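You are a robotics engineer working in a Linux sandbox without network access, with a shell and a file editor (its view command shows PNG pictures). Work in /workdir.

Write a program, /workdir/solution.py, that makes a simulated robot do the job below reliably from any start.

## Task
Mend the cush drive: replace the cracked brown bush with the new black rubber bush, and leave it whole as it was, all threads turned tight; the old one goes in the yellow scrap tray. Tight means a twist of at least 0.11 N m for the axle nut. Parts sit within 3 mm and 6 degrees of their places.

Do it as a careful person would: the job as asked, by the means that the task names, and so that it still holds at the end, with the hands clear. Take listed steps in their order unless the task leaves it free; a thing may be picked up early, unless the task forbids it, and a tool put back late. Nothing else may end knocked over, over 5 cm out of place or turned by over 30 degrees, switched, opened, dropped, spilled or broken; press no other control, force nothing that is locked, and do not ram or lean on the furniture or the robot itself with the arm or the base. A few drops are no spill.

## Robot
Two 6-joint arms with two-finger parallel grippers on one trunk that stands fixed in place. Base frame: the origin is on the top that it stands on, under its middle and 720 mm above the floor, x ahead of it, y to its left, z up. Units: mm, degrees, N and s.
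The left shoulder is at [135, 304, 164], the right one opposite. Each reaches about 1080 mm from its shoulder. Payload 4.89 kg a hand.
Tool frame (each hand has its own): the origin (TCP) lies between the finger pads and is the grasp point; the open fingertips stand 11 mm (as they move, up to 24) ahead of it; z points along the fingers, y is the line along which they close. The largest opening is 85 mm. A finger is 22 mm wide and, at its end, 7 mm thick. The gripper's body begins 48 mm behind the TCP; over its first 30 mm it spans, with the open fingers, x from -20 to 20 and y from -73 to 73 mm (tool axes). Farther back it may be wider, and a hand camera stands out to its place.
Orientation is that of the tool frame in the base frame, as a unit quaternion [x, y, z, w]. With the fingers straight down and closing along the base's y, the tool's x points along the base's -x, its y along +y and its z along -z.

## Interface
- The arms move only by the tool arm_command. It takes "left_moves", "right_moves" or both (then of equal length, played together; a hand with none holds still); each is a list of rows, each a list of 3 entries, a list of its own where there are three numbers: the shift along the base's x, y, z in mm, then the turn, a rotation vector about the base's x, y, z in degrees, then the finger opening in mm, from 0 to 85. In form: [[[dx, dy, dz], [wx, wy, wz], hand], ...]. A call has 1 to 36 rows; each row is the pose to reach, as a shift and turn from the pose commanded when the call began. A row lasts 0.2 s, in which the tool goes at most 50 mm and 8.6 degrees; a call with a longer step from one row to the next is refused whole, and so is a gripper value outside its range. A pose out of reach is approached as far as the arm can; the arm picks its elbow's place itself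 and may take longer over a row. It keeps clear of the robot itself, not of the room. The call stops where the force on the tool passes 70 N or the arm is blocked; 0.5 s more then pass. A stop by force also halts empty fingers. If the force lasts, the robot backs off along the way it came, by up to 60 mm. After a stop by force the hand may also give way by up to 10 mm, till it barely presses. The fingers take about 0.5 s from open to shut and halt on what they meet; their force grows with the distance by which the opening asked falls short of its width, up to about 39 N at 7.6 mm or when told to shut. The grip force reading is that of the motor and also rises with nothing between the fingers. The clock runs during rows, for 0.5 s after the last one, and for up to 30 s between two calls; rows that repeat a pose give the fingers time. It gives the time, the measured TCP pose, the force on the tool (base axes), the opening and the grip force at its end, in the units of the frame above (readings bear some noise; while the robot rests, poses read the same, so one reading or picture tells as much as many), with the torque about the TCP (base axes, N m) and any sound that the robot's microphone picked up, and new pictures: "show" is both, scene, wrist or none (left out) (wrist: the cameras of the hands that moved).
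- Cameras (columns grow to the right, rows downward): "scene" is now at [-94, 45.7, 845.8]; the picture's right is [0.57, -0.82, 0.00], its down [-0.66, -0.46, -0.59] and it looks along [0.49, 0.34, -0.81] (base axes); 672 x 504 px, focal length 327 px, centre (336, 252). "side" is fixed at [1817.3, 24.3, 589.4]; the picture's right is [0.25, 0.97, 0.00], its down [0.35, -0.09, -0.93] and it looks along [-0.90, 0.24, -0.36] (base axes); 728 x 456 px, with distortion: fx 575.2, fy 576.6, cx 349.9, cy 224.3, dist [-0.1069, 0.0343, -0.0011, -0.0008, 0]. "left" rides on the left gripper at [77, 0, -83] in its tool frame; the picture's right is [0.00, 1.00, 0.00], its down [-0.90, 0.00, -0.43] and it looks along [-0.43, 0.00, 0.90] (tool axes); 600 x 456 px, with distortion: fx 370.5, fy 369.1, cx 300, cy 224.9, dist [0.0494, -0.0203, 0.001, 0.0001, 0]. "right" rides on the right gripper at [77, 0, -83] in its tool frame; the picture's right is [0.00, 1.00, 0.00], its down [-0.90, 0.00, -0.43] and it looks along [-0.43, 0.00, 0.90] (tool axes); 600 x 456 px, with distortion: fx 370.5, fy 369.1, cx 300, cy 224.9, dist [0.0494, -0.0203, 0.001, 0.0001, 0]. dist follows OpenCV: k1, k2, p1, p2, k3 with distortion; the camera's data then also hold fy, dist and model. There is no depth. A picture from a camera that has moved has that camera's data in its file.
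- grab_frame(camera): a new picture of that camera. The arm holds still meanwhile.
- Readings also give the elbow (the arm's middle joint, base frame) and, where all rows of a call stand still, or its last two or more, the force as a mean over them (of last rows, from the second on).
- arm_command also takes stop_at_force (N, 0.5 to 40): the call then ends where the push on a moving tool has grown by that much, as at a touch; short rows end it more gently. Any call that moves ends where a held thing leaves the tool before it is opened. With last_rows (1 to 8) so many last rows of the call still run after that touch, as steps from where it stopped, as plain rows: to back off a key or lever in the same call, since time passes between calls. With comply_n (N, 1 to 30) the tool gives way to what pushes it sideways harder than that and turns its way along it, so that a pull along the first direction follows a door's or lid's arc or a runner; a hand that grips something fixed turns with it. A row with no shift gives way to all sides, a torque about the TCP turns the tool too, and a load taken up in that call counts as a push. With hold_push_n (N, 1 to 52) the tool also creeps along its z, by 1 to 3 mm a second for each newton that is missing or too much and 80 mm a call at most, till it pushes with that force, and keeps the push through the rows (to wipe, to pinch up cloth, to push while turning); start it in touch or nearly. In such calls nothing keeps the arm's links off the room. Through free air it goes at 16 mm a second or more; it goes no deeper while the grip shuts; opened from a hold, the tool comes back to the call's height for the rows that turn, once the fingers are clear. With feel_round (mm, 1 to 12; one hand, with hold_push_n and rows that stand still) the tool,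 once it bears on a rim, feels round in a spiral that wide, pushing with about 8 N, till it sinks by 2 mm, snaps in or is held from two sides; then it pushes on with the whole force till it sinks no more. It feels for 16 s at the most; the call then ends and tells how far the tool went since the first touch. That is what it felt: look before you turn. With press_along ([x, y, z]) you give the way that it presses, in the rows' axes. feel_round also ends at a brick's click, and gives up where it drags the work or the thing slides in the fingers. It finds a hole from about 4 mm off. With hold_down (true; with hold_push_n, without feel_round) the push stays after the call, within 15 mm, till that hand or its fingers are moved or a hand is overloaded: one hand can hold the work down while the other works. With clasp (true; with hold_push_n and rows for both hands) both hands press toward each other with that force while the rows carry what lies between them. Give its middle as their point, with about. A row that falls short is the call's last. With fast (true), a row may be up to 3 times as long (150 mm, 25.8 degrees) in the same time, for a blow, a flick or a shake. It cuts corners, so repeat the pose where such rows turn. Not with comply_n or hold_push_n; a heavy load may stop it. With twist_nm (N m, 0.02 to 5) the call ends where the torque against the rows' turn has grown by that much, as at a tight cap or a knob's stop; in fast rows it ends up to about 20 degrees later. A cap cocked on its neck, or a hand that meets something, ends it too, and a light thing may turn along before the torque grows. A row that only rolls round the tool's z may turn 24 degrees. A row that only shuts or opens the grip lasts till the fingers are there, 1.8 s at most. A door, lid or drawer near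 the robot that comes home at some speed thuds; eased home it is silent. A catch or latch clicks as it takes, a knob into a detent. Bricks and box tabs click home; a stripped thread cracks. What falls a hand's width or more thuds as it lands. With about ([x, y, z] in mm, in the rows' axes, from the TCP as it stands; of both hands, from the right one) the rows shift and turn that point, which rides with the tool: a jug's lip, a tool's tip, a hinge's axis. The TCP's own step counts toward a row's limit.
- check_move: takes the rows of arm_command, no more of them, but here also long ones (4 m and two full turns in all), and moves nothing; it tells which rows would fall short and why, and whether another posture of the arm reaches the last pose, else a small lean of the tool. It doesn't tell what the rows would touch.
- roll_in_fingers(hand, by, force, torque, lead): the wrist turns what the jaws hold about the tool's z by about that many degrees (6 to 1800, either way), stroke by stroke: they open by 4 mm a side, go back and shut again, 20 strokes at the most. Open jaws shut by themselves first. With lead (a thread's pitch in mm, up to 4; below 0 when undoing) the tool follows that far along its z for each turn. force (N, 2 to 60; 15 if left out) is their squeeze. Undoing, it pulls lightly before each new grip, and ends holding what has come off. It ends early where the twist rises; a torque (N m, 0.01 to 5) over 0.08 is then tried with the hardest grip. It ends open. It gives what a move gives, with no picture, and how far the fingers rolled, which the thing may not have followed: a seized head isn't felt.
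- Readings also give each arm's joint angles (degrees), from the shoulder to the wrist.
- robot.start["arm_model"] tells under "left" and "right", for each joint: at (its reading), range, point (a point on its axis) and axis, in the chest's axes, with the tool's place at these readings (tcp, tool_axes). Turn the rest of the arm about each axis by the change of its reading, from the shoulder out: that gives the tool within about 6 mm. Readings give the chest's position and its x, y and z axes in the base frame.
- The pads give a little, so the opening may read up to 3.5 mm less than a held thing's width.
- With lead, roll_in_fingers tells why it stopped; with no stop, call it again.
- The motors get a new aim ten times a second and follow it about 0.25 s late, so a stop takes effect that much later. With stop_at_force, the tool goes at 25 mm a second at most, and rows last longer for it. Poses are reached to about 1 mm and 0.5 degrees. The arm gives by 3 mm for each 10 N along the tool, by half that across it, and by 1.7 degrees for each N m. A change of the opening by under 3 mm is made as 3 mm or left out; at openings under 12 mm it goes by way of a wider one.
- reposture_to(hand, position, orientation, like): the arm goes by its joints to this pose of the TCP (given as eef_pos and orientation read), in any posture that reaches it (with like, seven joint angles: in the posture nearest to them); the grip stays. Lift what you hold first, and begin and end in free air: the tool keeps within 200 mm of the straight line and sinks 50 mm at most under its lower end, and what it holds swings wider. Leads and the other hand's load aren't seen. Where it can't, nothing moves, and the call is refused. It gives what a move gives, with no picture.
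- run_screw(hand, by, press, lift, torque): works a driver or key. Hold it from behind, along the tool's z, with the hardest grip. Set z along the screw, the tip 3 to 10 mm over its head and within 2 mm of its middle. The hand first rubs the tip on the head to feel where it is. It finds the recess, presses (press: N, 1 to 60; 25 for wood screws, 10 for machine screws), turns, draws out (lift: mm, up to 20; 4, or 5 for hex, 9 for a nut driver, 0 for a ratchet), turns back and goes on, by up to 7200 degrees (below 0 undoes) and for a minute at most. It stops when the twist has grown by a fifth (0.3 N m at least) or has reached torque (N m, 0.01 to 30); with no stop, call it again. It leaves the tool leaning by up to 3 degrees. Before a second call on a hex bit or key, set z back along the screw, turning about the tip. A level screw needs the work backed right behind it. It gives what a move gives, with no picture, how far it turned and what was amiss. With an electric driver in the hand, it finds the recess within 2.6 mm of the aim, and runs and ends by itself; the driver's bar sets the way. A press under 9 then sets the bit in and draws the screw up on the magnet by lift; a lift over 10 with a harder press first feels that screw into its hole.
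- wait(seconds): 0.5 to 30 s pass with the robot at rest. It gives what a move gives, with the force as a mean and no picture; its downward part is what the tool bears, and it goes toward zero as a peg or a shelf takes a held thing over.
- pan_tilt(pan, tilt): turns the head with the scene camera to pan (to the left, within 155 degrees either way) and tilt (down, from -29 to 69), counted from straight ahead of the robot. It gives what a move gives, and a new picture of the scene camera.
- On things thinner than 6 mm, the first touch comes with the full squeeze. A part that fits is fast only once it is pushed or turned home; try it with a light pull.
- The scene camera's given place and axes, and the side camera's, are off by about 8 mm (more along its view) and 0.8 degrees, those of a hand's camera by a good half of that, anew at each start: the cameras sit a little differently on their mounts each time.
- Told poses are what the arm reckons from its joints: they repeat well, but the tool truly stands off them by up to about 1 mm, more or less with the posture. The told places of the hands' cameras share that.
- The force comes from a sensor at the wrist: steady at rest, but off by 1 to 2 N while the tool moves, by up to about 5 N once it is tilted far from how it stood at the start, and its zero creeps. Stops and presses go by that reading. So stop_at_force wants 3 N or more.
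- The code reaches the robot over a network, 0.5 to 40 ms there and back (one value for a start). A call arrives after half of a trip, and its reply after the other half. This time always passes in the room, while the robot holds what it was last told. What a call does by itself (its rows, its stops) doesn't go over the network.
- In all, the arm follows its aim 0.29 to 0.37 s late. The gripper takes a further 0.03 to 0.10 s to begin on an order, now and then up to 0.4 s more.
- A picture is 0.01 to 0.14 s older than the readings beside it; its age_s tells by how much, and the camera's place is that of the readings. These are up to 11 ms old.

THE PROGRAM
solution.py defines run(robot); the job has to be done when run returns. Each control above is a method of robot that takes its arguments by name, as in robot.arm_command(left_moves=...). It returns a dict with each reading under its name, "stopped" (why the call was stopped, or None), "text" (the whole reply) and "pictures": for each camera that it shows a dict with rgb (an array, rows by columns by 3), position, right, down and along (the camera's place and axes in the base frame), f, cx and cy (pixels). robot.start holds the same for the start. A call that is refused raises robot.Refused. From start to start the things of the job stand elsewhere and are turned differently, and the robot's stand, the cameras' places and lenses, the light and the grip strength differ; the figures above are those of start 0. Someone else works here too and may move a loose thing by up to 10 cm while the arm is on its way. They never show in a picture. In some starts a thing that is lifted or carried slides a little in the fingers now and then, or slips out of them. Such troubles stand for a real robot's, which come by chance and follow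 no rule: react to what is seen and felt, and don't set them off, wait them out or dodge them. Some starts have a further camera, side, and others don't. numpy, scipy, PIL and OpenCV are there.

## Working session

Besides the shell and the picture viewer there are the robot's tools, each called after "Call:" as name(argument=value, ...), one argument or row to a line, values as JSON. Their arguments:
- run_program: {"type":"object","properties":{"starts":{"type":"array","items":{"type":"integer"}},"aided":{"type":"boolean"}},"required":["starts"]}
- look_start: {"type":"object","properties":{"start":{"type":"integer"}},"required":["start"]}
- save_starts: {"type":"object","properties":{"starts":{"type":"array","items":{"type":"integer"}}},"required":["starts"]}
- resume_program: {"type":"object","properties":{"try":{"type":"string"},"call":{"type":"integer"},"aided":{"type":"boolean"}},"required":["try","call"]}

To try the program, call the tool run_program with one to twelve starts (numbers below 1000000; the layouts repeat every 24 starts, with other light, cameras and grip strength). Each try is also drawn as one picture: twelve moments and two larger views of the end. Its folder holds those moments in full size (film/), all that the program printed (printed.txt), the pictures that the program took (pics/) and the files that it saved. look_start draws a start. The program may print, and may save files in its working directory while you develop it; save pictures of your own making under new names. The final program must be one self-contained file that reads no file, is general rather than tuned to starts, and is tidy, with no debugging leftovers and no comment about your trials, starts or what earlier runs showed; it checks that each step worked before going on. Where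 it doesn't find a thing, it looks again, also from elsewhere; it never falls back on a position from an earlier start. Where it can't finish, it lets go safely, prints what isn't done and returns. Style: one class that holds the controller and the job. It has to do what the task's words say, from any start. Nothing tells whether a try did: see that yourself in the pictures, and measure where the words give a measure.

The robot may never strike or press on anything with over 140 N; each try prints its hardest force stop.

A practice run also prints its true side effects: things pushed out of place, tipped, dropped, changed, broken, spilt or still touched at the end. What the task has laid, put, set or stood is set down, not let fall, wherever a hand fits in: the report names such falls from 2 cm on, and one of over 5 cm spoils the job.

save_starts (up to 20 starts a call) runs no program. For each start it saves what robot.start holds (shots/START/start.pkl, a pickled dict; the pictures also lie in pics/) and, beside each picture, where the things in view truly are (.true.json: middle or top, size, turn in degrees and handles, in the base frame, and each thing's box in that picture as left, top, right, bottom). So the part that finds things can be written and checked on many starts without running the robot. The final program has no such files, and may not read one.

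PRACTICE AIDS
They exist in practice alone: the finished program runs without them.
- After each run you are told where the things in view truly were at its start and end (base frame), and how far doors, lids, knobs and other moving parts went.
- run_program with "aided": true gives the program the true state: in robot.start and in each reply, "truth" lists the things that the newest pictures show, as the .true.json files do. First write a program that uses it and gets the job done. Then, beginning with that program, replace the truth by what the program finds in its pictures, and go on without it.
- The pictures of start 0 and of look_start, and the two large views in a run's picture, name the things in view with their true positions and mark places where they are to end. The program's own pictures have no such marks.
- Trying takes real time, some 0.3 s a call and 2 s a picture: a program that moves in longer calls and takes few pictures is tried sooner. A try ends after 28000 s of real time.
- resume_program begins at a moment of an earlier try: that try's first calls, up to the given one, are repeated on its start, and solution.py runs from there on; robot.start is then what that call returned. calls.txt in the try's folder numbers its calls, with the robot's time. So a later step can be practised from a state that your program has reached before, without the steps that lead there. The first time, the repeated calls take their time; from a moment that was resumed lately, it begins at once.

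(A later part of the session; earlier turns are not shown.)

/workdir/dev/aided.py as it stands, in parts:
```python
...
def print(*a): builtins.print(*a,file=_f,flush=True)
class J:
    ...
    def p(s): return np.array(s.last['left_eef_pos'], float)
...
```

```bash
cd /workdir; ls runs/011_start1; cat runs/011_start1/log.txt | head -100; nproc; free -g; python3 -c "import cv2, scipy, numpy; print(cv2.__version__, scipy.__version__, numpy.__version__)"
```

```text
01_survey0.pkl
02_survey1.pkl
03_cal120.pkl
04_cal0.pkl
05_cal-120.pkl
06_grip_nut.pkl
07_carried_nut.pkl
08_hover_washer.pkl
09_grip_washer.pkl
10_carried_washer.pkl
11_hover_spacer.pkl
12_grip_spacer.pkl
13_carried_spacer.pkl
14_hover_carrier.pkl
15_grip_carrier.pkl
16_carried_carrier.pkl
17_hub.pkl
18_hover_bush.pkl
19_grip_bush.pkl
20_carried_bush.pkl
21_tray.pkl
22_hover_bush.pkl
23_grip_bush.pkl
24_above_bush.pkl
25_hub2.pkl
26_hover_carrier.pkl
27_grip_carrier.pkl
28_above_carrier.pkl
29_hover_spacer.pkl
30_grip_spacer.pkl
31_above_spacer.pkl
32_hover_washer.pkl
33_grip_washer.pkl
34_above_washer.pkl
35_hover_nut.pkl
36_grip_nut.pkl
37_above_nut.pkl
38_end.pkl
calls.txt
film
film.png
log.txt
pics
printed.txt
solution.py
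go t 2.0 p [429.4, 380.4, 400.6] e [-0.6  0.4  0.6] [0.2 0.  0. ] F [0.1, 0.3, -0.1] T [-0.04, 0.04, 0.0] o 85.2 g 0.0  
go t 4.3 p [720.2, 380.3, 399.2] e [ 0.2  0.3 -0.8] [ 0.   0.1 -0.1] F [-0.1, 0.1, -0.2] T [-0.03, -0.02, -0.01] o 85.2 g 0.1  
go t 8.1 p [699.8, 375.1, 184.7] e [-0.2  0.1 -0.3] [ 0.   0.3 -0. ] F [-0.3, 0.1, -0.4] T [-0.03, -0.03, 0.0] o 85.2 g 0.1  
go t 12.0 p [699.4, 374.7, 184.5] e [-0.6 -0.3 -0.5] [-0.2 -0.2 -0.1] F [0.4, 0.2, -0.2] T [-0.03, 0.06, -0.01] o 85.2 g 0.0  
go t 15.9 p [699.4, 374.7, 184.6] e [-0.6 -0.3 -0.4] [0. 0. 0.] F [-0.5, -0.4, -0.1] T [0.06, -0.06, -0.01] o 85.2 g 0.0  
{'sprocket carrier': array([440., 370.]), 'axle nut': array([560., 290.]), 'thick axle washer': array([550., 440.]), 'wheel spacer': array([490., 260.])}
go t 17.3 p [700.0, 374.8, 150.3] e [ 0.  -0.2  0.3] [ 0.1  0.1 -0.2] F [-0.7, 0.9, 0.5] T [-0.14, -0.08, 0.01] o 30.3 g 0.2  
go t 18.5 p [699.8, 374.8, 124.4] e [-0.2 -0.2  0.4] [ 0.1  0.1 -0.1] F [-0.5, 0.4, 0.1] T [-0.06, -0.06, 0.0] o 30.3 g 0.0  
jaws t 19.6 p [699.9, 374.5, 124.7] e [-0.1 -0.5  0.6] [-0.   0.1 -0.1] F [0.2, -1.1, 0.5] T [-0.09, -0.11, 0.01] o 16.8 g 35.1  
undo t 23.0 p [699.9, 374.7, 125.5] e [-0.1 -0.3  0.2] [-0.1 -0.2 -0. ] F [0.1, -3.3, 0.1] T [-0.02, -0.01, -0.03] o 16.8 g 35.9  
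jaws t 23.8 p [699.9, 375.9, 125.5] e [-0.1  0.9  0.2] [-0.1 -0.2 -0. ] F [-0.2, 0.6, -0.4] T [-0.07, -0.03, 0.0] o 27.9 g 0.1  
go t 27.2 p [700.0, 375.4, 125.1] e [ 0.   0.3 -0.2] [-0.1  0.2 -0.2] F [-0.1, 0.4, -0.2] T [-0.07, -0.01, 0.0] o 27.9 g 0.2  
jaws t 28.2 p [700.4, 374.7, 125.0] e [ 0.4 -0.5 -0.3] [-0.   0.1 -0.2] F [1.3, -2.5, 0.5] T [0.01, -0.05, -0.02] o 16.8 g 30.5  
undo t 31.6 p [700.1, 374.6, 126.5] e [ 0.1 -0.4  0. ] [-0.  -0.1  0.3] F [0.7, -3.3, 0.1] T [-0.02, 0.03, -0.05] o 16.8 g 30.9  
jaws t 32.6 p [700.1, 375.0, 126.4] e [ 0.1  0.  -0.1] [0.  0.  0.1] F [0.6, 0.0, 0.1] T [0.0, 0.08, -0.02] o 28.5 g 0.0  
go t 36.1 p [700.1, 374.8, 126.4] e [ 0.1 -0.2 -0.1] [ 0.  -0.1  0.3] F [-0.4, 0.3, 0.2] T [-0.05, -0.04, 0.01] o 28.5 g 0.0  
jaws t 37.1 p [700.2, 374.7, 126.5] e [ 0.2 -0.3  0. ] [ 0.  -0.1  0.3] F [-0.5, -0.1, 0.0] T [-0.09, -0.1, -0.01] o 16.8 g 30.1  
undo t 40.5 p [700.4, 374.6, 127.2] e [ 0.4 -0.4 -0.5] [-0.2 -0.2 -0. ] F [0.9, -2.6, -0.3] T [-0.03, 0.01, -0.03] o 16.8 g 29.6  
jaws t 41.5 p [700.5, 375.5, 128.4] e [0.5 0.5 0.7] [-0.2 -0.2 -0. ] F [-0.6, 0.0, -0.2] T [0.0, -0.08, -0.01] o 28.5 g 0.1  
go t 45.0 p [700.3, 375.5, 127.7] e [ 0.2  0.4 -0.1] [ 0.2  0.1 -0.1] F [-0.4, -0.2, -0.1] T [0.02, -0.07, -0.01] o 28.5 g 0.0  
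jaws t 46.0 p [700.7, 374.6, 128.1] e [ 0.6 -0.5  0.3] [ 0.1 -0.2 -0.1] F [3.2, 0.0, 0.3] T [-0.07, -0.09, -0.02] o 16.8 g 30.0  
undo t 49.4 p [700.8, 374.3, 129.1] e [ 0.8 -0.7  0.1] [-0.3 -0.1  0.2] F [3.9, -2.6, -0.8] T [-0.05, -0.11, -0.03] o 16.8 g 29.2  
jaws t 50.8 p [700.8, 374.3, 129.1] e [ 0.8 -0.7  0.1] [-0.3 -0.1  0.5] F [0.4, 0.6, -0.4] T [-0.09, 0.06, -0.01] o 28.5 g 0.1  
go t 54.2 p [699.5, 375.4, 128.7] e [-0.6  0.5 -0.3] [ 0.1  0.  -0.1] F [0.2, 0.0, -0.2] T [0.0, 0.02, 0.0] o 28.5 g 0.1  
jaws t 55.2 p [700.1, 374.6, 128.9] e [ 0.1 -0.4 -0.1] [-0.1 -0.  -0.1] F [1.3, -2.1, -0.3] T [-0.1, -0.07, -0.01] o 16.8 g 30.1  
undo t 58.6 p [700.1, 374.9, 130.1] e [ 0.1 -0.1 -0.2] [ 0.   0.1 -0.1] F [-0.6, 0.3, -0.5] T [-0.06, -0.02, 0.01] o 16.8 g 29.9  
jaws t 59.6 p [700.1, 374.9, 130.0] e [ 0.1 -0.1 -0.2] [ 0.   0.1 -0.1] F [-0.2, 0.2, -0.6] T [-0.02, -0.03, 0.0] o 28.5 g 0.2  
go t 63.1 p [699.9, 375.4, 129.8] e [-0.1  0.4 -0.4] [-0.2 -0.1 -0.3] F [-0.1, -0.6, -0.2] T [0.07, -0.03, 0.01] o 28.5 g 0.0  
jaws t 63.9 p [700.2, 374.8, 130.9] e [ 0.2 -0.2  0.8] [-0.3 -0.2  0.2] F [0.8, -2.2, 1.4] T [-0.02, -0.07, -0.02] o 16.8 g 30.3  
undo t 67.3 p [700.3, 374.6, 131.9] e [ 0.3 -0.4  0.4] [-0.1  0.1  0.5] F [0.1, -3.0, 0.6] T [0.03, 0.05, -0.04] o 16.8 g 29.2  
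pull t 68.3 p [700.3, 374.6, 131.9] e [ 0.3 -0.4 -2.3] [-0.1  0.1  0.5] F [2.1, -3.0, -6.3] T [0.05, 0.0, -0.03] o 16.8 g 29.8  
go t 69.1 p [700.3, 374.5, 131.9] e [ 0.3 -0.5  0.4] [-0.1  0.1  0.3] F [0.1, -0.3, 0.2] T [0.01, 0.06, -0.01] o 16.8 g 29.9  
jaws t 70.1 p [700.4, 375.6, 131.8] e [0.4 0.7 0.2] [-0.2  0.2  0.2] F [0.0, 0.0, -0.1] T [0.0, 0.01, -0.02] o 28.5 g 0.1  
go t 73.5 p [699.8, 374.5, 131.9] e [-0.3 -0.5  0.3] [-0.1  0.2 -0.1] F [0.0, 0.3, 0.1] T [-0.04, 0.0, -0.03] o 28.5 g 0.1  
jaws t 74.5 p [699.9, 374.2, 132.0] e [-0.2 -0.7  0.4] [-0.1  0.1  0. ] F [0.9, -1.3, 0.2] T [-0.05, -0.01, -0.02] o 16.8 g 29.6  
undo t 77.9 p [699.7, 374.8, 133.1] e [-0.3 -0.2  0.3] [ 0.1 -0.  -0. ] F [-0.3, -0.5, 0.1] T [0.02, -0.01, -0.04] o 16.8 g 29.2  
pull t 79.0 p [699.7, 374.8, 133.1] e [-0.3 -0.2 -2.4] [ 0.1 -0.  -0.1] F [0.7, -0.2, -5.5] T [0.04, -0.02, 0.0] o 16.8 g 29.4  
go t 79.8 p [699.7, 374.8, 133.1] e [-0.3 -0.2  0.3] [ 0.1 -0.  -0.1] F [-1.0, -0.2, -0.9] T [0.03, -0.04, 0.0] o 16.8 g 29.7  
jaws t 80.8 p [699.8, 374.8, 133.1] e [-0.2 -0.2  0.3] [ 0.1 -0.  -0.1] F [-0.1, -0.3, -0.2] T [0.03, -0.02, -0.03] o 28.5 g 0.0  
go t 84.2 p [699.9, 375.6, 132.8] e [-0.   0.7 -0. ] [0. 0. 0.] F [0.0, 0.4, -0.2] T [-0.06, 0.01, -0.01] o 28.5 g 0.0  
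jaws t 85.2 p [700.4, 374.9, 133.2] e [ 0.5 -0.1  0.4] [-0.1 -0.1 -0.1] F [1.7, -1.7, 0.2] T [-0.12, 0.01, -0.02] o 16.8 g 29.8  
undo t 88.6 p [700.2, 375.0, 134.8] e [0.2 0.  0.8] [-0.1 -0.1  0.1] F [0.0, 0.0, -0.3] T [-0.01, 0.03, 0.0] o 16.8 g 29.7  
pull t 89.6 p [700.2, 374.8, 136.6] e [ 0.2 -0.2 -0.2] [-0.1  0.  -0.1] F [-0.2, -0.1, -0.7] T [0.01, -0.02, -0.01] o 16.8 g 29.1  
   HELD axle nut [-0.3 -0.1 23.6] yaw -120.0 tilt 0 [700.0, 375.0, 113.0]
lift t 90.9 p [700.1, 374.8, 156.7] e [ 0.1 -0.2 -0. ] [-0.1  0.  -0.1] F [-0.2, 0.2, -0.4] T [-0.04, -0.03, -0.03] o 16.8 g 29.5  
over t 95.7 p [560.1, 290.7, 36.3] e [ 0.1  0.7 -0.2] [-0.1 -0.1  0.1] F [-0.2, 0.4, 0.2] T [-0.07, -0.03, 0.01] o 16.8 g 29.7  
   HELD axle nut [-0.   0.4 23.3] yaw 120.0 tilt 0 [560.0, 291.0, 13.0]
set t 97.1 p [560.1, 290.7, 29.4] e [0.1 0.7 0. ] [-0.1 -0.  -0. ] F [-0.5, 0.1, 0.5] T [-0.04, -0.08, -0.01] o 16.8 g 29.8 stopped in row 4 (left hand): the force on the tool changed by as much as was asked; the commanded pose now lies on the row's line, as far along as the tool got 
jaws t 98.1 p [560.1, 290.7, 29.3] e [ 0.1  0.7 -0.1] [-0.1 -0.  -0. ] F [-0.4, 0.1, 0.0] T [-0.03, -0.07, 0.0] o 34.5 g 0.1  
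go t 99.5 p [559.6, 290.4, 169.5] e [-0.4  0.3  0.5] [-0.1 -0.1 -0. ] F [0.3, 0.5, 0.2] T [-0.07, 0.05, 0.0] o 34.5 g 0.0  
over t 101.7 p [700.4, 375.5, 169.0] e [0.4 0.5 0. ] [-0.2  0.2 -0.3] F [-0.2, 0.5, -0.1] T [-0.09, -0.02, -0.01] o 46.5 g 0.0  
go t 103.2 p [699.7, 375.2, 113.9] e [-0.3  0.2 -0.1] [-0.2  0.2 -0.2] F [-0.3, -0.1, -0.2] T [0.0, -0.04, -0.01] o 46.5 g 0.1  
jaws t 104.2 p [699.7, 375.2, 113.8] e [-0.3  0.2 -0.2] [-0.2  0.2 -0.2] F [-0.5, -0.1, 0.1] T [-0.03, -0.07, -0.02] o 32.1 g 33.4  
   HELD thick axle washer [-0.4 -0.1 20.8] yaw 0.0 tilt 0 [700.0, 375.0, 93.0]
lift t 105.8 p [699.9, 375.2, 149.0] e [-0.   0.1  0. ] [-0.2  0.2 -0.2] F [0.3, 0.6, -1.1] T [-0.11, 0.05, -0.02] o 32.1 g 33.2  
over t 108.5 p [549.4, 440.0, 32.4] e [-0.6  0.  -0.6] [ 0.  -0.1  0. ] F [0.0, 0.5, -0.4] T [-0.07, -0.01, -0.01] o 32.1 g 33.7  
   HELD thick axle washer [-0.6  0.  21.4] yaw 0.0 tilt 0 [550.0, 440.0, 11.0]
set t 110.0 p [550.2, 440.1, 24.5] e [0.2 0.1 0. ] [ 0.  -0.1  0. ] F [0.3, 0.3, -0.1] T [-0.06, 0.03, 0.0] o 32.1 g 33.3 stopped in row 4 (left hand): the force on the tool changed by as much as was asked; the commanded pose now lies on the row's line, as far along as the tool got 
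jaws t 111.0 p [550.2, 440.1, 24.4] e [ 0.2  0.1 -0.1] [0. 0. 0.] F [0.1, 0.7, -0.4] T [-0.09, 0.02, -0.01] o 45.9 g 0.1  
go t 112.4 p [549.7, 439.8, 165.1] e [-0.3 -0.2  0.1] [ 0.  -0.1  0. ] F [0.5, -0.3, -0.4] T [0.03, 0.07, 0.0] o 45.9 g 0.1  
over t 114.6 p [699.8, 374.6, 157.7] e [-0.2 -0.4 -0.3] [ 0.   0.  -0.1] F [0.4, 0.4, 0.3] T [-0.05, 0.07, -0.02] o 38.1 g 0.0  
go t 116.0 p [699.6, 374.6, 102.3] e [-0.4 -0.4 -0.7] [0. 0. 0.] F [0.4, 0.1, 0.6] T [-0.02, 0.04, -0.02] o 38.1 g 0.0  
jaws t 117.0 p [699.8, 374.7, 103.1] e [-0.1 -0.2  0.2] [0. 0. 0.] F [-0.5, 0.1, 0.0] T [-0.02, -0.08, 0.0] o 22.8 g 34.9  
   HELD wheel spacer [-0.2  0.3 20.1] yaw 0.0 tilt 0 [700.0, 375.0, 83.0]
lift t 118.9 p [699.6, 375.5, 148.1] e [-0.3  0.6  0.2] [-0.1  0.   0. ] F [-0.4, 0.0, -0.8] T [0.0, -0.04, 0.0] o 22.8 g 35.1  
over t 121.7 p [489.8, 260.0, 33.5] e [-0.2  0.  -0.5] [-0.1  0.   0. ] F [-0.2, -0.1, -0.1] T [0.02, -0.03, -0.02] o 22.8 g 34.9  
   HELD wheel spacer [-0.2  0.  19.5] yaw 0.0 tilt 0 [490.0, 260.0, 14.0]
set t 123.2 p [489.8, 260.0, 25.9] e [-0.2  0.   0. ] [-0.1  0.   0. ] F [-0.3, 0.4, 0.7] T [-0.06, -0.05, -0.01] o 22.8 g 34.6 stopped in row 4 (left hand): the force on the tool changed by as much as was asked; the commanded pose now lies on the row's line, as far along as the tool got 
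jaws t 124.2 p [489.8, 260.0, 25.8] e [-0.2  0.  -0.1] [-0.1  0.   0. ] F [-0.1, 0.3, 0.3] T [-0.04, -0.02, -0.01] o 38.1 g 0.0  
go t 125.6 p [490.0, 260.3, 165.0] e [0.  0.3 0. ] [-0.1 -0.1  0. ] F [-0.2, -0.1, -0.4] T [0.02, -0.02, -0.04] o 38.1 g 0.0  
over t 128.0 p [700.7, 375.6, 144.0] e [ 0.7  0.6 -0.5] [0.1 0.1 0. ] F [0.0, 0.0, -0.2] T [0.0, -0.01, -0.03] o 56.1 g 0.2  
go t 129.5 p [700.0, 375.3, 89.6] e [0.  0.3 0.1] [0.1 0.  0. ] F [0.4, 0.2, -0.1] T [-0.05, 0.07, -0.03] o 56.1 g 0.0  
jaws t 130.5 p [699.9, 375.0, 89.6] e [-0.1 -0.   0.1] [0. 0. 0.] F [-0.1, -2.2, 0.3] T [-0.11, 0.01, -0.01] o 44.1 g 37.9  
   HELD sprocket carrier [-0.1  0.  30.6] yaw 0.0 tilt 0 [700.0, 375.0, 59.0]
lift t 133.1 p [699.6, 374.7, 164.1] e [-0.4 -0.3 -0.4] [0.1 0.  0. ] F [-0.4, 0.0, -5.5] T [0.0, -0.04, -0.03] o 44.1 g 37.6  
over t 135.9 p [439.2, 369.5, 56.5] e [-0.8 -0.5  0. ] [0.2 0.  0. ] F [-0.1, 0.6, -5.5] T [-0.09, -0.02, -0.01] o 44.1 g 37.8  
   HELD sprocket carrier [-0.8  0.4 30.5] yaw 0.0 tilt 0 [440.0, 370.0, 26.0]
set t 137.4 p [440.3, 370.4, 48.2] e [0.3 0.4 0. ] [0.1 0.  0. ] F [-0.2, 0.0, -5.7] T [-0.02, -0.04, 0.02] o 44.1 g 37.7 stopped in row 4 (left hand): the force on the tool changed by as much as was asked; the commanded pose now lies on the row's line, as far along as the tool got 
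jaws t 138.4 p [440.3, 370.4, 48.3] e [0.3 0.4 0.1] [0.1 0.  0. ] F [0.1, -0.3, -0.2] T [0.04, 0.0, 0.0] o 56.7 g 0.0  
go t 139.8 p [439.3, 370.1, 170.3] e [-0.7  0.   0.3] [0.1 0.  0. ] F [-0.5, 0.0, -0.6] T [0.01, -0.05, -0.02] o 56.7 g 0.1  
over t 142.4 p [700.2, 375.0, 169.4] e [ 0.2  0.  -0.6] [0.1 0.1 0. ] F [-0.2, 0.0, -0.1] T [-0.02, 0.0, 0.01] o 40.8 g 0.1  
seat [ 28.28427125 -28.28427125]
over t 144.9 p [728.0, 346.9, 126.3] e [ 0.  -0.1 -0.2] [-0.2  0.1 -0. ] F [-0.3, 0.6, 0.3] T [-0.09, -0.04, 0.0] o 40.8 g 0.0  
go t 146.4 p [728.4, 346.8, 71.0] e [ 0.4 -0.2 -0.5] [-0.2  0.1 -0. ] F [-0.8, 0.4, 0.4] T [-0.07, -0.11, -0.01] o 40.5 g 0.1  
jaws t 147.4 p [728.4, 346.5, 71.3] e [ 0.3 -0.5 -0.1] [ 0.2  0.2 -0. ] F [-0.6, -1.2, 0.6] T [-0.14, -0.03, -0.01] o 26.1 g 35.7  
   HELD cracked brown bush [ 0.5  0.1 27.3] yaw 0.0 tilt 0 [728.0, 347.0, 44.0]
lift t 149.4 p [728.5, 347.1, 91.7] e [0.4 0.2 0.3] [ 0.1 -0.1 -0. ] F [0.0, 0.1, -0.8] T [-0.03, -0.03, -0.02] o 26.1 g 35.7  ['heard: pop']
over t 152.2 p [920.4, 375.2, 51.2] e [ 0.4  0.2 -0.3] [-0.1  0.   0. ] F [0.0, 0.1, -0.6] T [-0.02, 0.02, -0.02] o 26.1 g 35.7  
   HELD cracked brown bush [-0.6  0.9 27.2] yaw 45.0 tilt 0 [921.0, 376.0, 24.0]
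set t 153.8 p [920.0, 375.2, 43.3] e [0.  0.2 0. ] [-0.1  0.1 -0. ] F [-0.6, 0.1, 0.7] T [-0.06, -0.06, 0.0] o 26.1 g 35.4 stopped in row 4 (left hand): the force on the tool changed by as much as was asked; the commanded pose now lies on the row's line, as far along as the tool got 
jaws t 154.8 p [920.0, 375.2, 43.2] e [ 0.   0.2 -0.1] [-0.1  0.1 -0. ] F [-0.5, 0.2, 0.4] T [-0.05, -0.07, -0.01] o 38.1 g 0.0  
go t 156.0 p [920.1, 375.3, 133.2] e [ 0.1  0.3 -0.1] [-0.1  0.1 -0. ] F [0.1, 0.0, -0.6] T [0.01, 0.04, 0.0] o 38.1 g 0.1  
go t 156.9 p [920.1, 375.3, 164.6] e [ 0.1  0.2 -0.4] [-0.1  0.1 -0. ] F [0.0, 0.8, -0.1] T [-0.13, 0.02, -0.01] o 38.1 g 0.1  
over t 159.5 p [735.1, 249.6, 94.9] e [ 0.1 -0.4 -0.1] [0.5 0.1 0. ] F [0.7, -0.4, 0.0] T [0.05, 0.11, 0.0] o 41.7 g 0.0  
go t 160.9 p [735.5, 249.7, 39.3] e [ 0.5 -0.3 -0.2] [0.5 0.1 0. ] F [0.1, 0.1, 0.1] T [-0.04, 0.02, -0.01] o 41.7 g 0.0  
jaws t 161.8 p [735.5, 249.7, 39.4] e [ 0.4 -0.3 -0.1] [-0.2  0.1  0. ] F [0.1, 0.0, 0.4] T [-0.08, 0.0, -0.01] o 26.1 g 33.0  
   HELD black rubber bush [ 0.4  0.4 27.4] yaw -64.0 tilt 0 [735.0, 250.0, 12.0]
lift t 163.0 p [735.0, 250.6, 59.3] e [-0.1  0.7 -0.2] [-0.1  0.1  0. ] F [-0.3, 0.2, -0.6] T [-0.03, -0.01, -0.01] o 26.1 g 33.2  
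over t 165.8 p [728.3, 347.1, 95.1] e [0.  0.4 0.1] [-0.1 -0.3  0.1] F [0.2, 0.2, -0.2] T [-0.06, 0.06, -0.01] o 26.1 g 32.6  
   HELD black rubber bush [ 1.   0.4 27.1] yaw -109.0 tilt 1 [728.0, 348.0, 68.0]
2
               total        used        free      shared  buff/cache   available
Mem:               3           0           3           0           0           3
Swap:              0           0           0
4.12.0 1.16.1 2.3.5
```

```bash
cd /workdir; cat dev/mont.py; cat > dev/pm.py <<'EOF'
import sys,pickle,glob,cv2,numpy as np
# usage: pm.py out cols scale pattern...
out=sys.argv[1]; cols=int(sys.argv[2]); sc=float(sys.argv[3])
ims=[]
for pat in sys.argv[4:]:
    for f in sorted(glob.glob(pat)):
        d=pickle.load(open(f,'rb')); im=np.ascontiguousarray(d['pic']['rgb'][:,:,::-1])
        im=cv2.resize(im,None,fx=sc,fy=sc,interpolation=cv2.INTER_AREA if sc<1 else cv2.INTER_CUBIC)
        cv2.putText(im,f.replace('runs/','')[:-4],(3,12),0,0.4,(0,0,255),1)
        ims.append(im)
while len(ims)%cols: ims.append(np.zeros_like(ims[0]))
cv2.imwrite('tmp/%s.png'%out,np.vstack([np.hstack(ims[i:i+cols]) for i in range(0,len(ims),cols)]))
EOF
python3 dev/pm.py a 3 1 'runs/011_start1/0[1-5]*.pkl' 'runs/011_start1/17*.pkl'
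python3 -c "
import pickle
d=pickle.load(open('runs/011_start1/01_survey0.pkl','rb'))
print({k:(v if k!='rgb' else v.shape) for k,v in d['pic'].items()}); print(d['truth'])
s=pickle.load(open('shots/1/start.pkl','rb')); print(s.keys()); print({k:(v if k!='rgb' else v.shape) for k,v in s['pictures']['scene'].items()})
"
```

```text
import sys,cv2,numpy as np,glob,os
d=sys.argv[1]
if not os.path.isdir(d): d=sorted(glob.glob('runs/*'))[-1]
names=sys.argv[3:]; out=sys.argv[2]
a=[cv2.imread(f'{d}/{n}.png') for n in names]
cols=2 if len(a)<=4 else 3 if len(a)<=9 else 4
W=1800//cols; Hh=int(W*456/600)
ims=[]
for n,x in zip(names,a):
    x=cv2.resize(x,(W,Hh),interpolation=cv2.INTER_CUBIC) if x is not None else np.zeros((Hh,W,3),np.uint8)
    if 'side' not in n and 'scene' not in n: x=x[::-1,::-1].copy()
    cv2.putText(x,n,(5,20),0,0.7,(0,255,0),2); ims.append(x)
while len(ims)%cols: ims.append(np.zeros_like(ims[0]))
cv2.imwrite(f'tmp/{out}.png',np.vstack([np.hstack(ims[i:i+cols]) for i in range(0,len(ims),cols)]))
{'position': array([351.6, 379.4, 483.3]), 'right': array([0.0021, 1.    , 0.003 ]), 'down': array([ 0.9021, -0.0032,  0.4316]), 'along': array([ 0.4317,  0.0019, -0.9021]), 'f': 370.5, 'cx': 300.0, 'cy': 224.9, 'fy': 369.1, 'dist': array([ 0.0494, -0.0203,  0.001 ,  0.0001,  0.    ]), 'model': 'radial', 'age_s': 0.08, 'rgb': (456, 600, 3)}
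[{'name': 'sprocket carrier', 'centre': [700.0, 375.0, 59.0], 'size': [150.0, 150.0, 36.0], 'yaw': 0.0, 'tilt': 0, 'foot_top_z': [41.0, 77.0]}, {'name': 'wheel spacer', 'centre': [700.0, 375.0, 83.0], 'size': [23.0, 23.0, 12.0], 'yaw': 0.0, 'tilt': 0, 'foot_top_z': [77.0, 89.0]}, {'name': 'thick axle washer', 'centre': [700.0, 375.0, 93.0], 'size': [32.0, 32.0, 7.0], 'yaw': 0.0, 'tilt': 0, 'foot_top_z': [89.0, 96.0]}, {'name': 'black rubber bush', 'centre': [672.0, 347.0, 44.0], 'size': [26.0, 26.0, 24.0], 'yaw': 0.0, 'tilt': 0, 'foot_top_z': [32.0, 56.0]}, {'name': 'black rubber bush', 'centre': [735.0, 250.0, 12.0], 'size': [26.0, 26.0, 24.0], 'yaw': -64.0, 'tilt': 0, 'foot_top_z': [0.0, 24.0]}, {'name': 'axle nut', 'centre': [700.0, 375.0, 102.0], 'size': [24.0, 24.0, 12.0], 'yaw': 0.0, 'tilt': 0, 'foot_top_z': [96.0, 108.0]}, {'name': 'cracked brown bush', 'centre': [728.0, 347.0, 44.0], 'size': [26.0, 26.0, 24.0], 'yaw': 0.0, 'tilt': 0, 'foot_top_z': [32.0, 56.0]}, {'name': 'scrap', 'top': [920.0, 375.0, 4.0], 'size': [124.0, 94.0], 'yaw': 0.0}]
dict_keys(['stopped', 'text', 't', 'left_eef_pos', 'left_orientation', 'left_wrist_force', 'left_ft_torque', 'left_opening', 'left_finger_force', 'left_joint angles', 'left_elbow', 'right_eef_pos', 'right_orientation', 'right_wrist_force', 'right_ft_torque', 'right_opening', 'right_finger_force', 'right_joint angles', 'right_elbow', 'chest position', 'chest axes', 'head pan, tilt', 'pictures', 'arm_model'])
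{'position': array([-63.5,   3.9, 875.7]), 'right': array([ 0.0402, -0.9992,  0.    ]), 'down': array([-0.5747, -0.0231, -0.818 ]), 'along': array([ 0.8174,  0.0329, -0.5752]), 'f': 285.5, 'cx': 336.0, 'cy': 252.0, 'age_s': 0.086, 'rgb': (504, 672, 3)}
```

View /workdir/tmp/a.png

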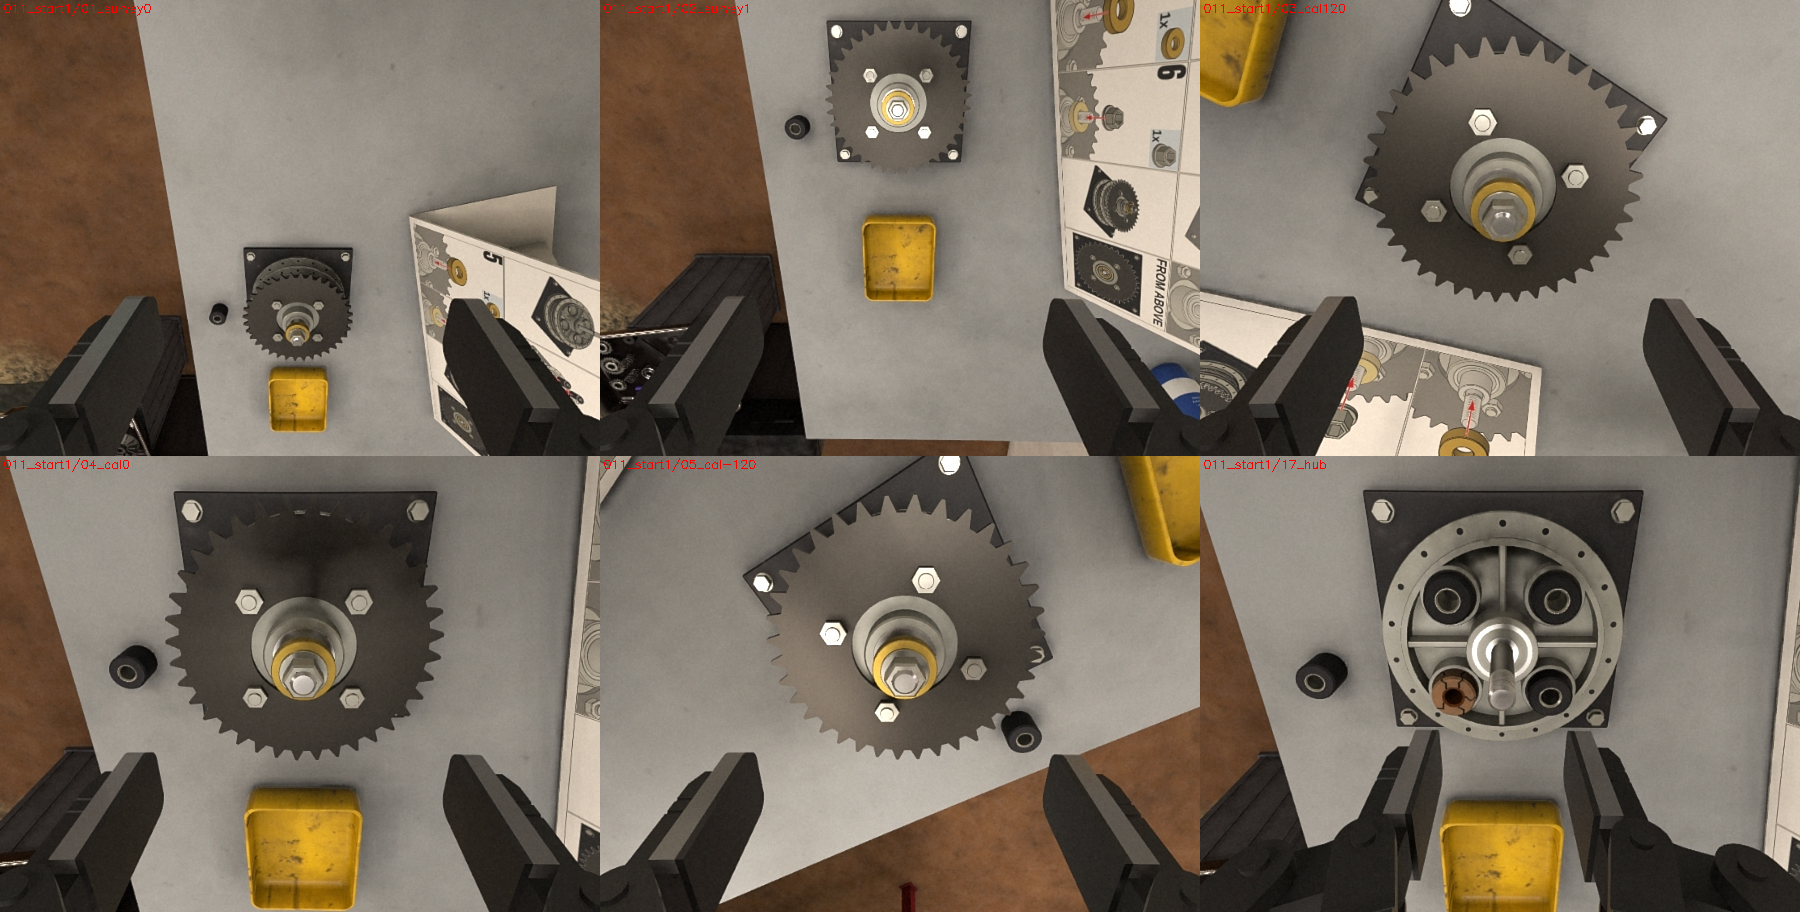

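```bash
cd /workdir; python3 dev/pm.py a 4 0.75 'runs/011_start1/2[2-9]*.pkl' 'runs/011_start1/3[0-7]*.pkl'; python3 dev/pm.py b 4 0.75 'runs/011_start*/04*.pkl'
```

```text
(no output)
```

View /workdir/tmp/a.png

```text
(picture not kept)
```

View /workdir/tmp/b.png

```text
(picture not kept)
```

```bash
cd /workdir; cat > dev/geo0.py <<'EOF'
import pickle,numpy as np,cv2,sys
def project(p,P):
    d=P-p['position']; z=d@p['along']; x=d@p['right']/z; y=d@p['down']/z
    k1,k2,p1,p2,k3=p['dist']; r=x*x+y*y; g=1+r*(k1+r*(k2+r*k3))
    return np.stack([p['f']*(x*g+2*p1*x*y+p2*(r+2*x*x))+p['cx'],p['fy']*(y*g+p1*(r+2*y*y)+2*p2*x*y)+p['cy']],-1)
def ortho(p,c,half,z,res):
    a=np.arange(-half,half,res); X,Y=np.meshgrid(a+c[0],a+c[1])
    uv=project(p,np.stack([X,Y,np.full_like(X,z)],-1)).astype(np.float32)
    return cv2.remap(p['rgb'],uv[...,0],uv[...,1],cv2.INTER_CUBIC)
if __name__=='__main__':
    ims=[]
    for f,z,c in [('04_cal0',65.5,(700,375)),('17_hub',46,(700,375))]:
        d=pickle.load(open('runs/011_start1/%s.pkl'%f,'rb'))
        im=ortho(d['pic'],c,90,z,0.2); im=(255*(im/255.)**0.7).astype(np.uint8)
        for k in range(0,900,50): im[k,:6]=255; im[:6,k]=255
        ims.append(im[:,:,::-1])
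    cv2.imwrite('tmp/a.png',np.hstack(ims))
EOF
python3 dev/geo0.py; ls runs/006_start0 runs/007_start0
```

```text
runs/006_start0:
calls.txt
carrier_grip.pkl
carrier_grip.png
carrier_held.pkl
carrier_held.png
carrier_on.pkl
carrier_on.png
carrier_parked.pkl
carrier_parked.png
carrier_side.pkl
carrier_side.png
film
film.png
low.pkl
low.png
nut_held.pkl
nut_held.png
nut_parked.pkl
nut_parked.png
obl.pkl
obl.png
pics
printed.txt
solution.py
spacer_grip.pkl
spacer_grip.png
spacer_held.pkl
spacer_held.png
spacer_on.pkl
spacer_on.png
spacer_parked.pkl
spacer_parked.png
top.pkl
top.png
washer_grip.pkl
washer_grip.png
washer_held.pkl
washer_held.png
washer_on.pkl
washer_on.png
washer_parked.pkl
washer_parked.png

runs/007_start0:
calls.txt
film
film.png
new0.pkl
new0.png
new1.pkl
new1.png
new2.pkl
new2.png
new3.pkl
new3.png
old0.pkl
old0.png
old1.pkl
old1.png
old2.pkl
old2.png
old3.pkl
old3.png
old4.pkl
old4.png
pics
printed.txt
solution.py
```

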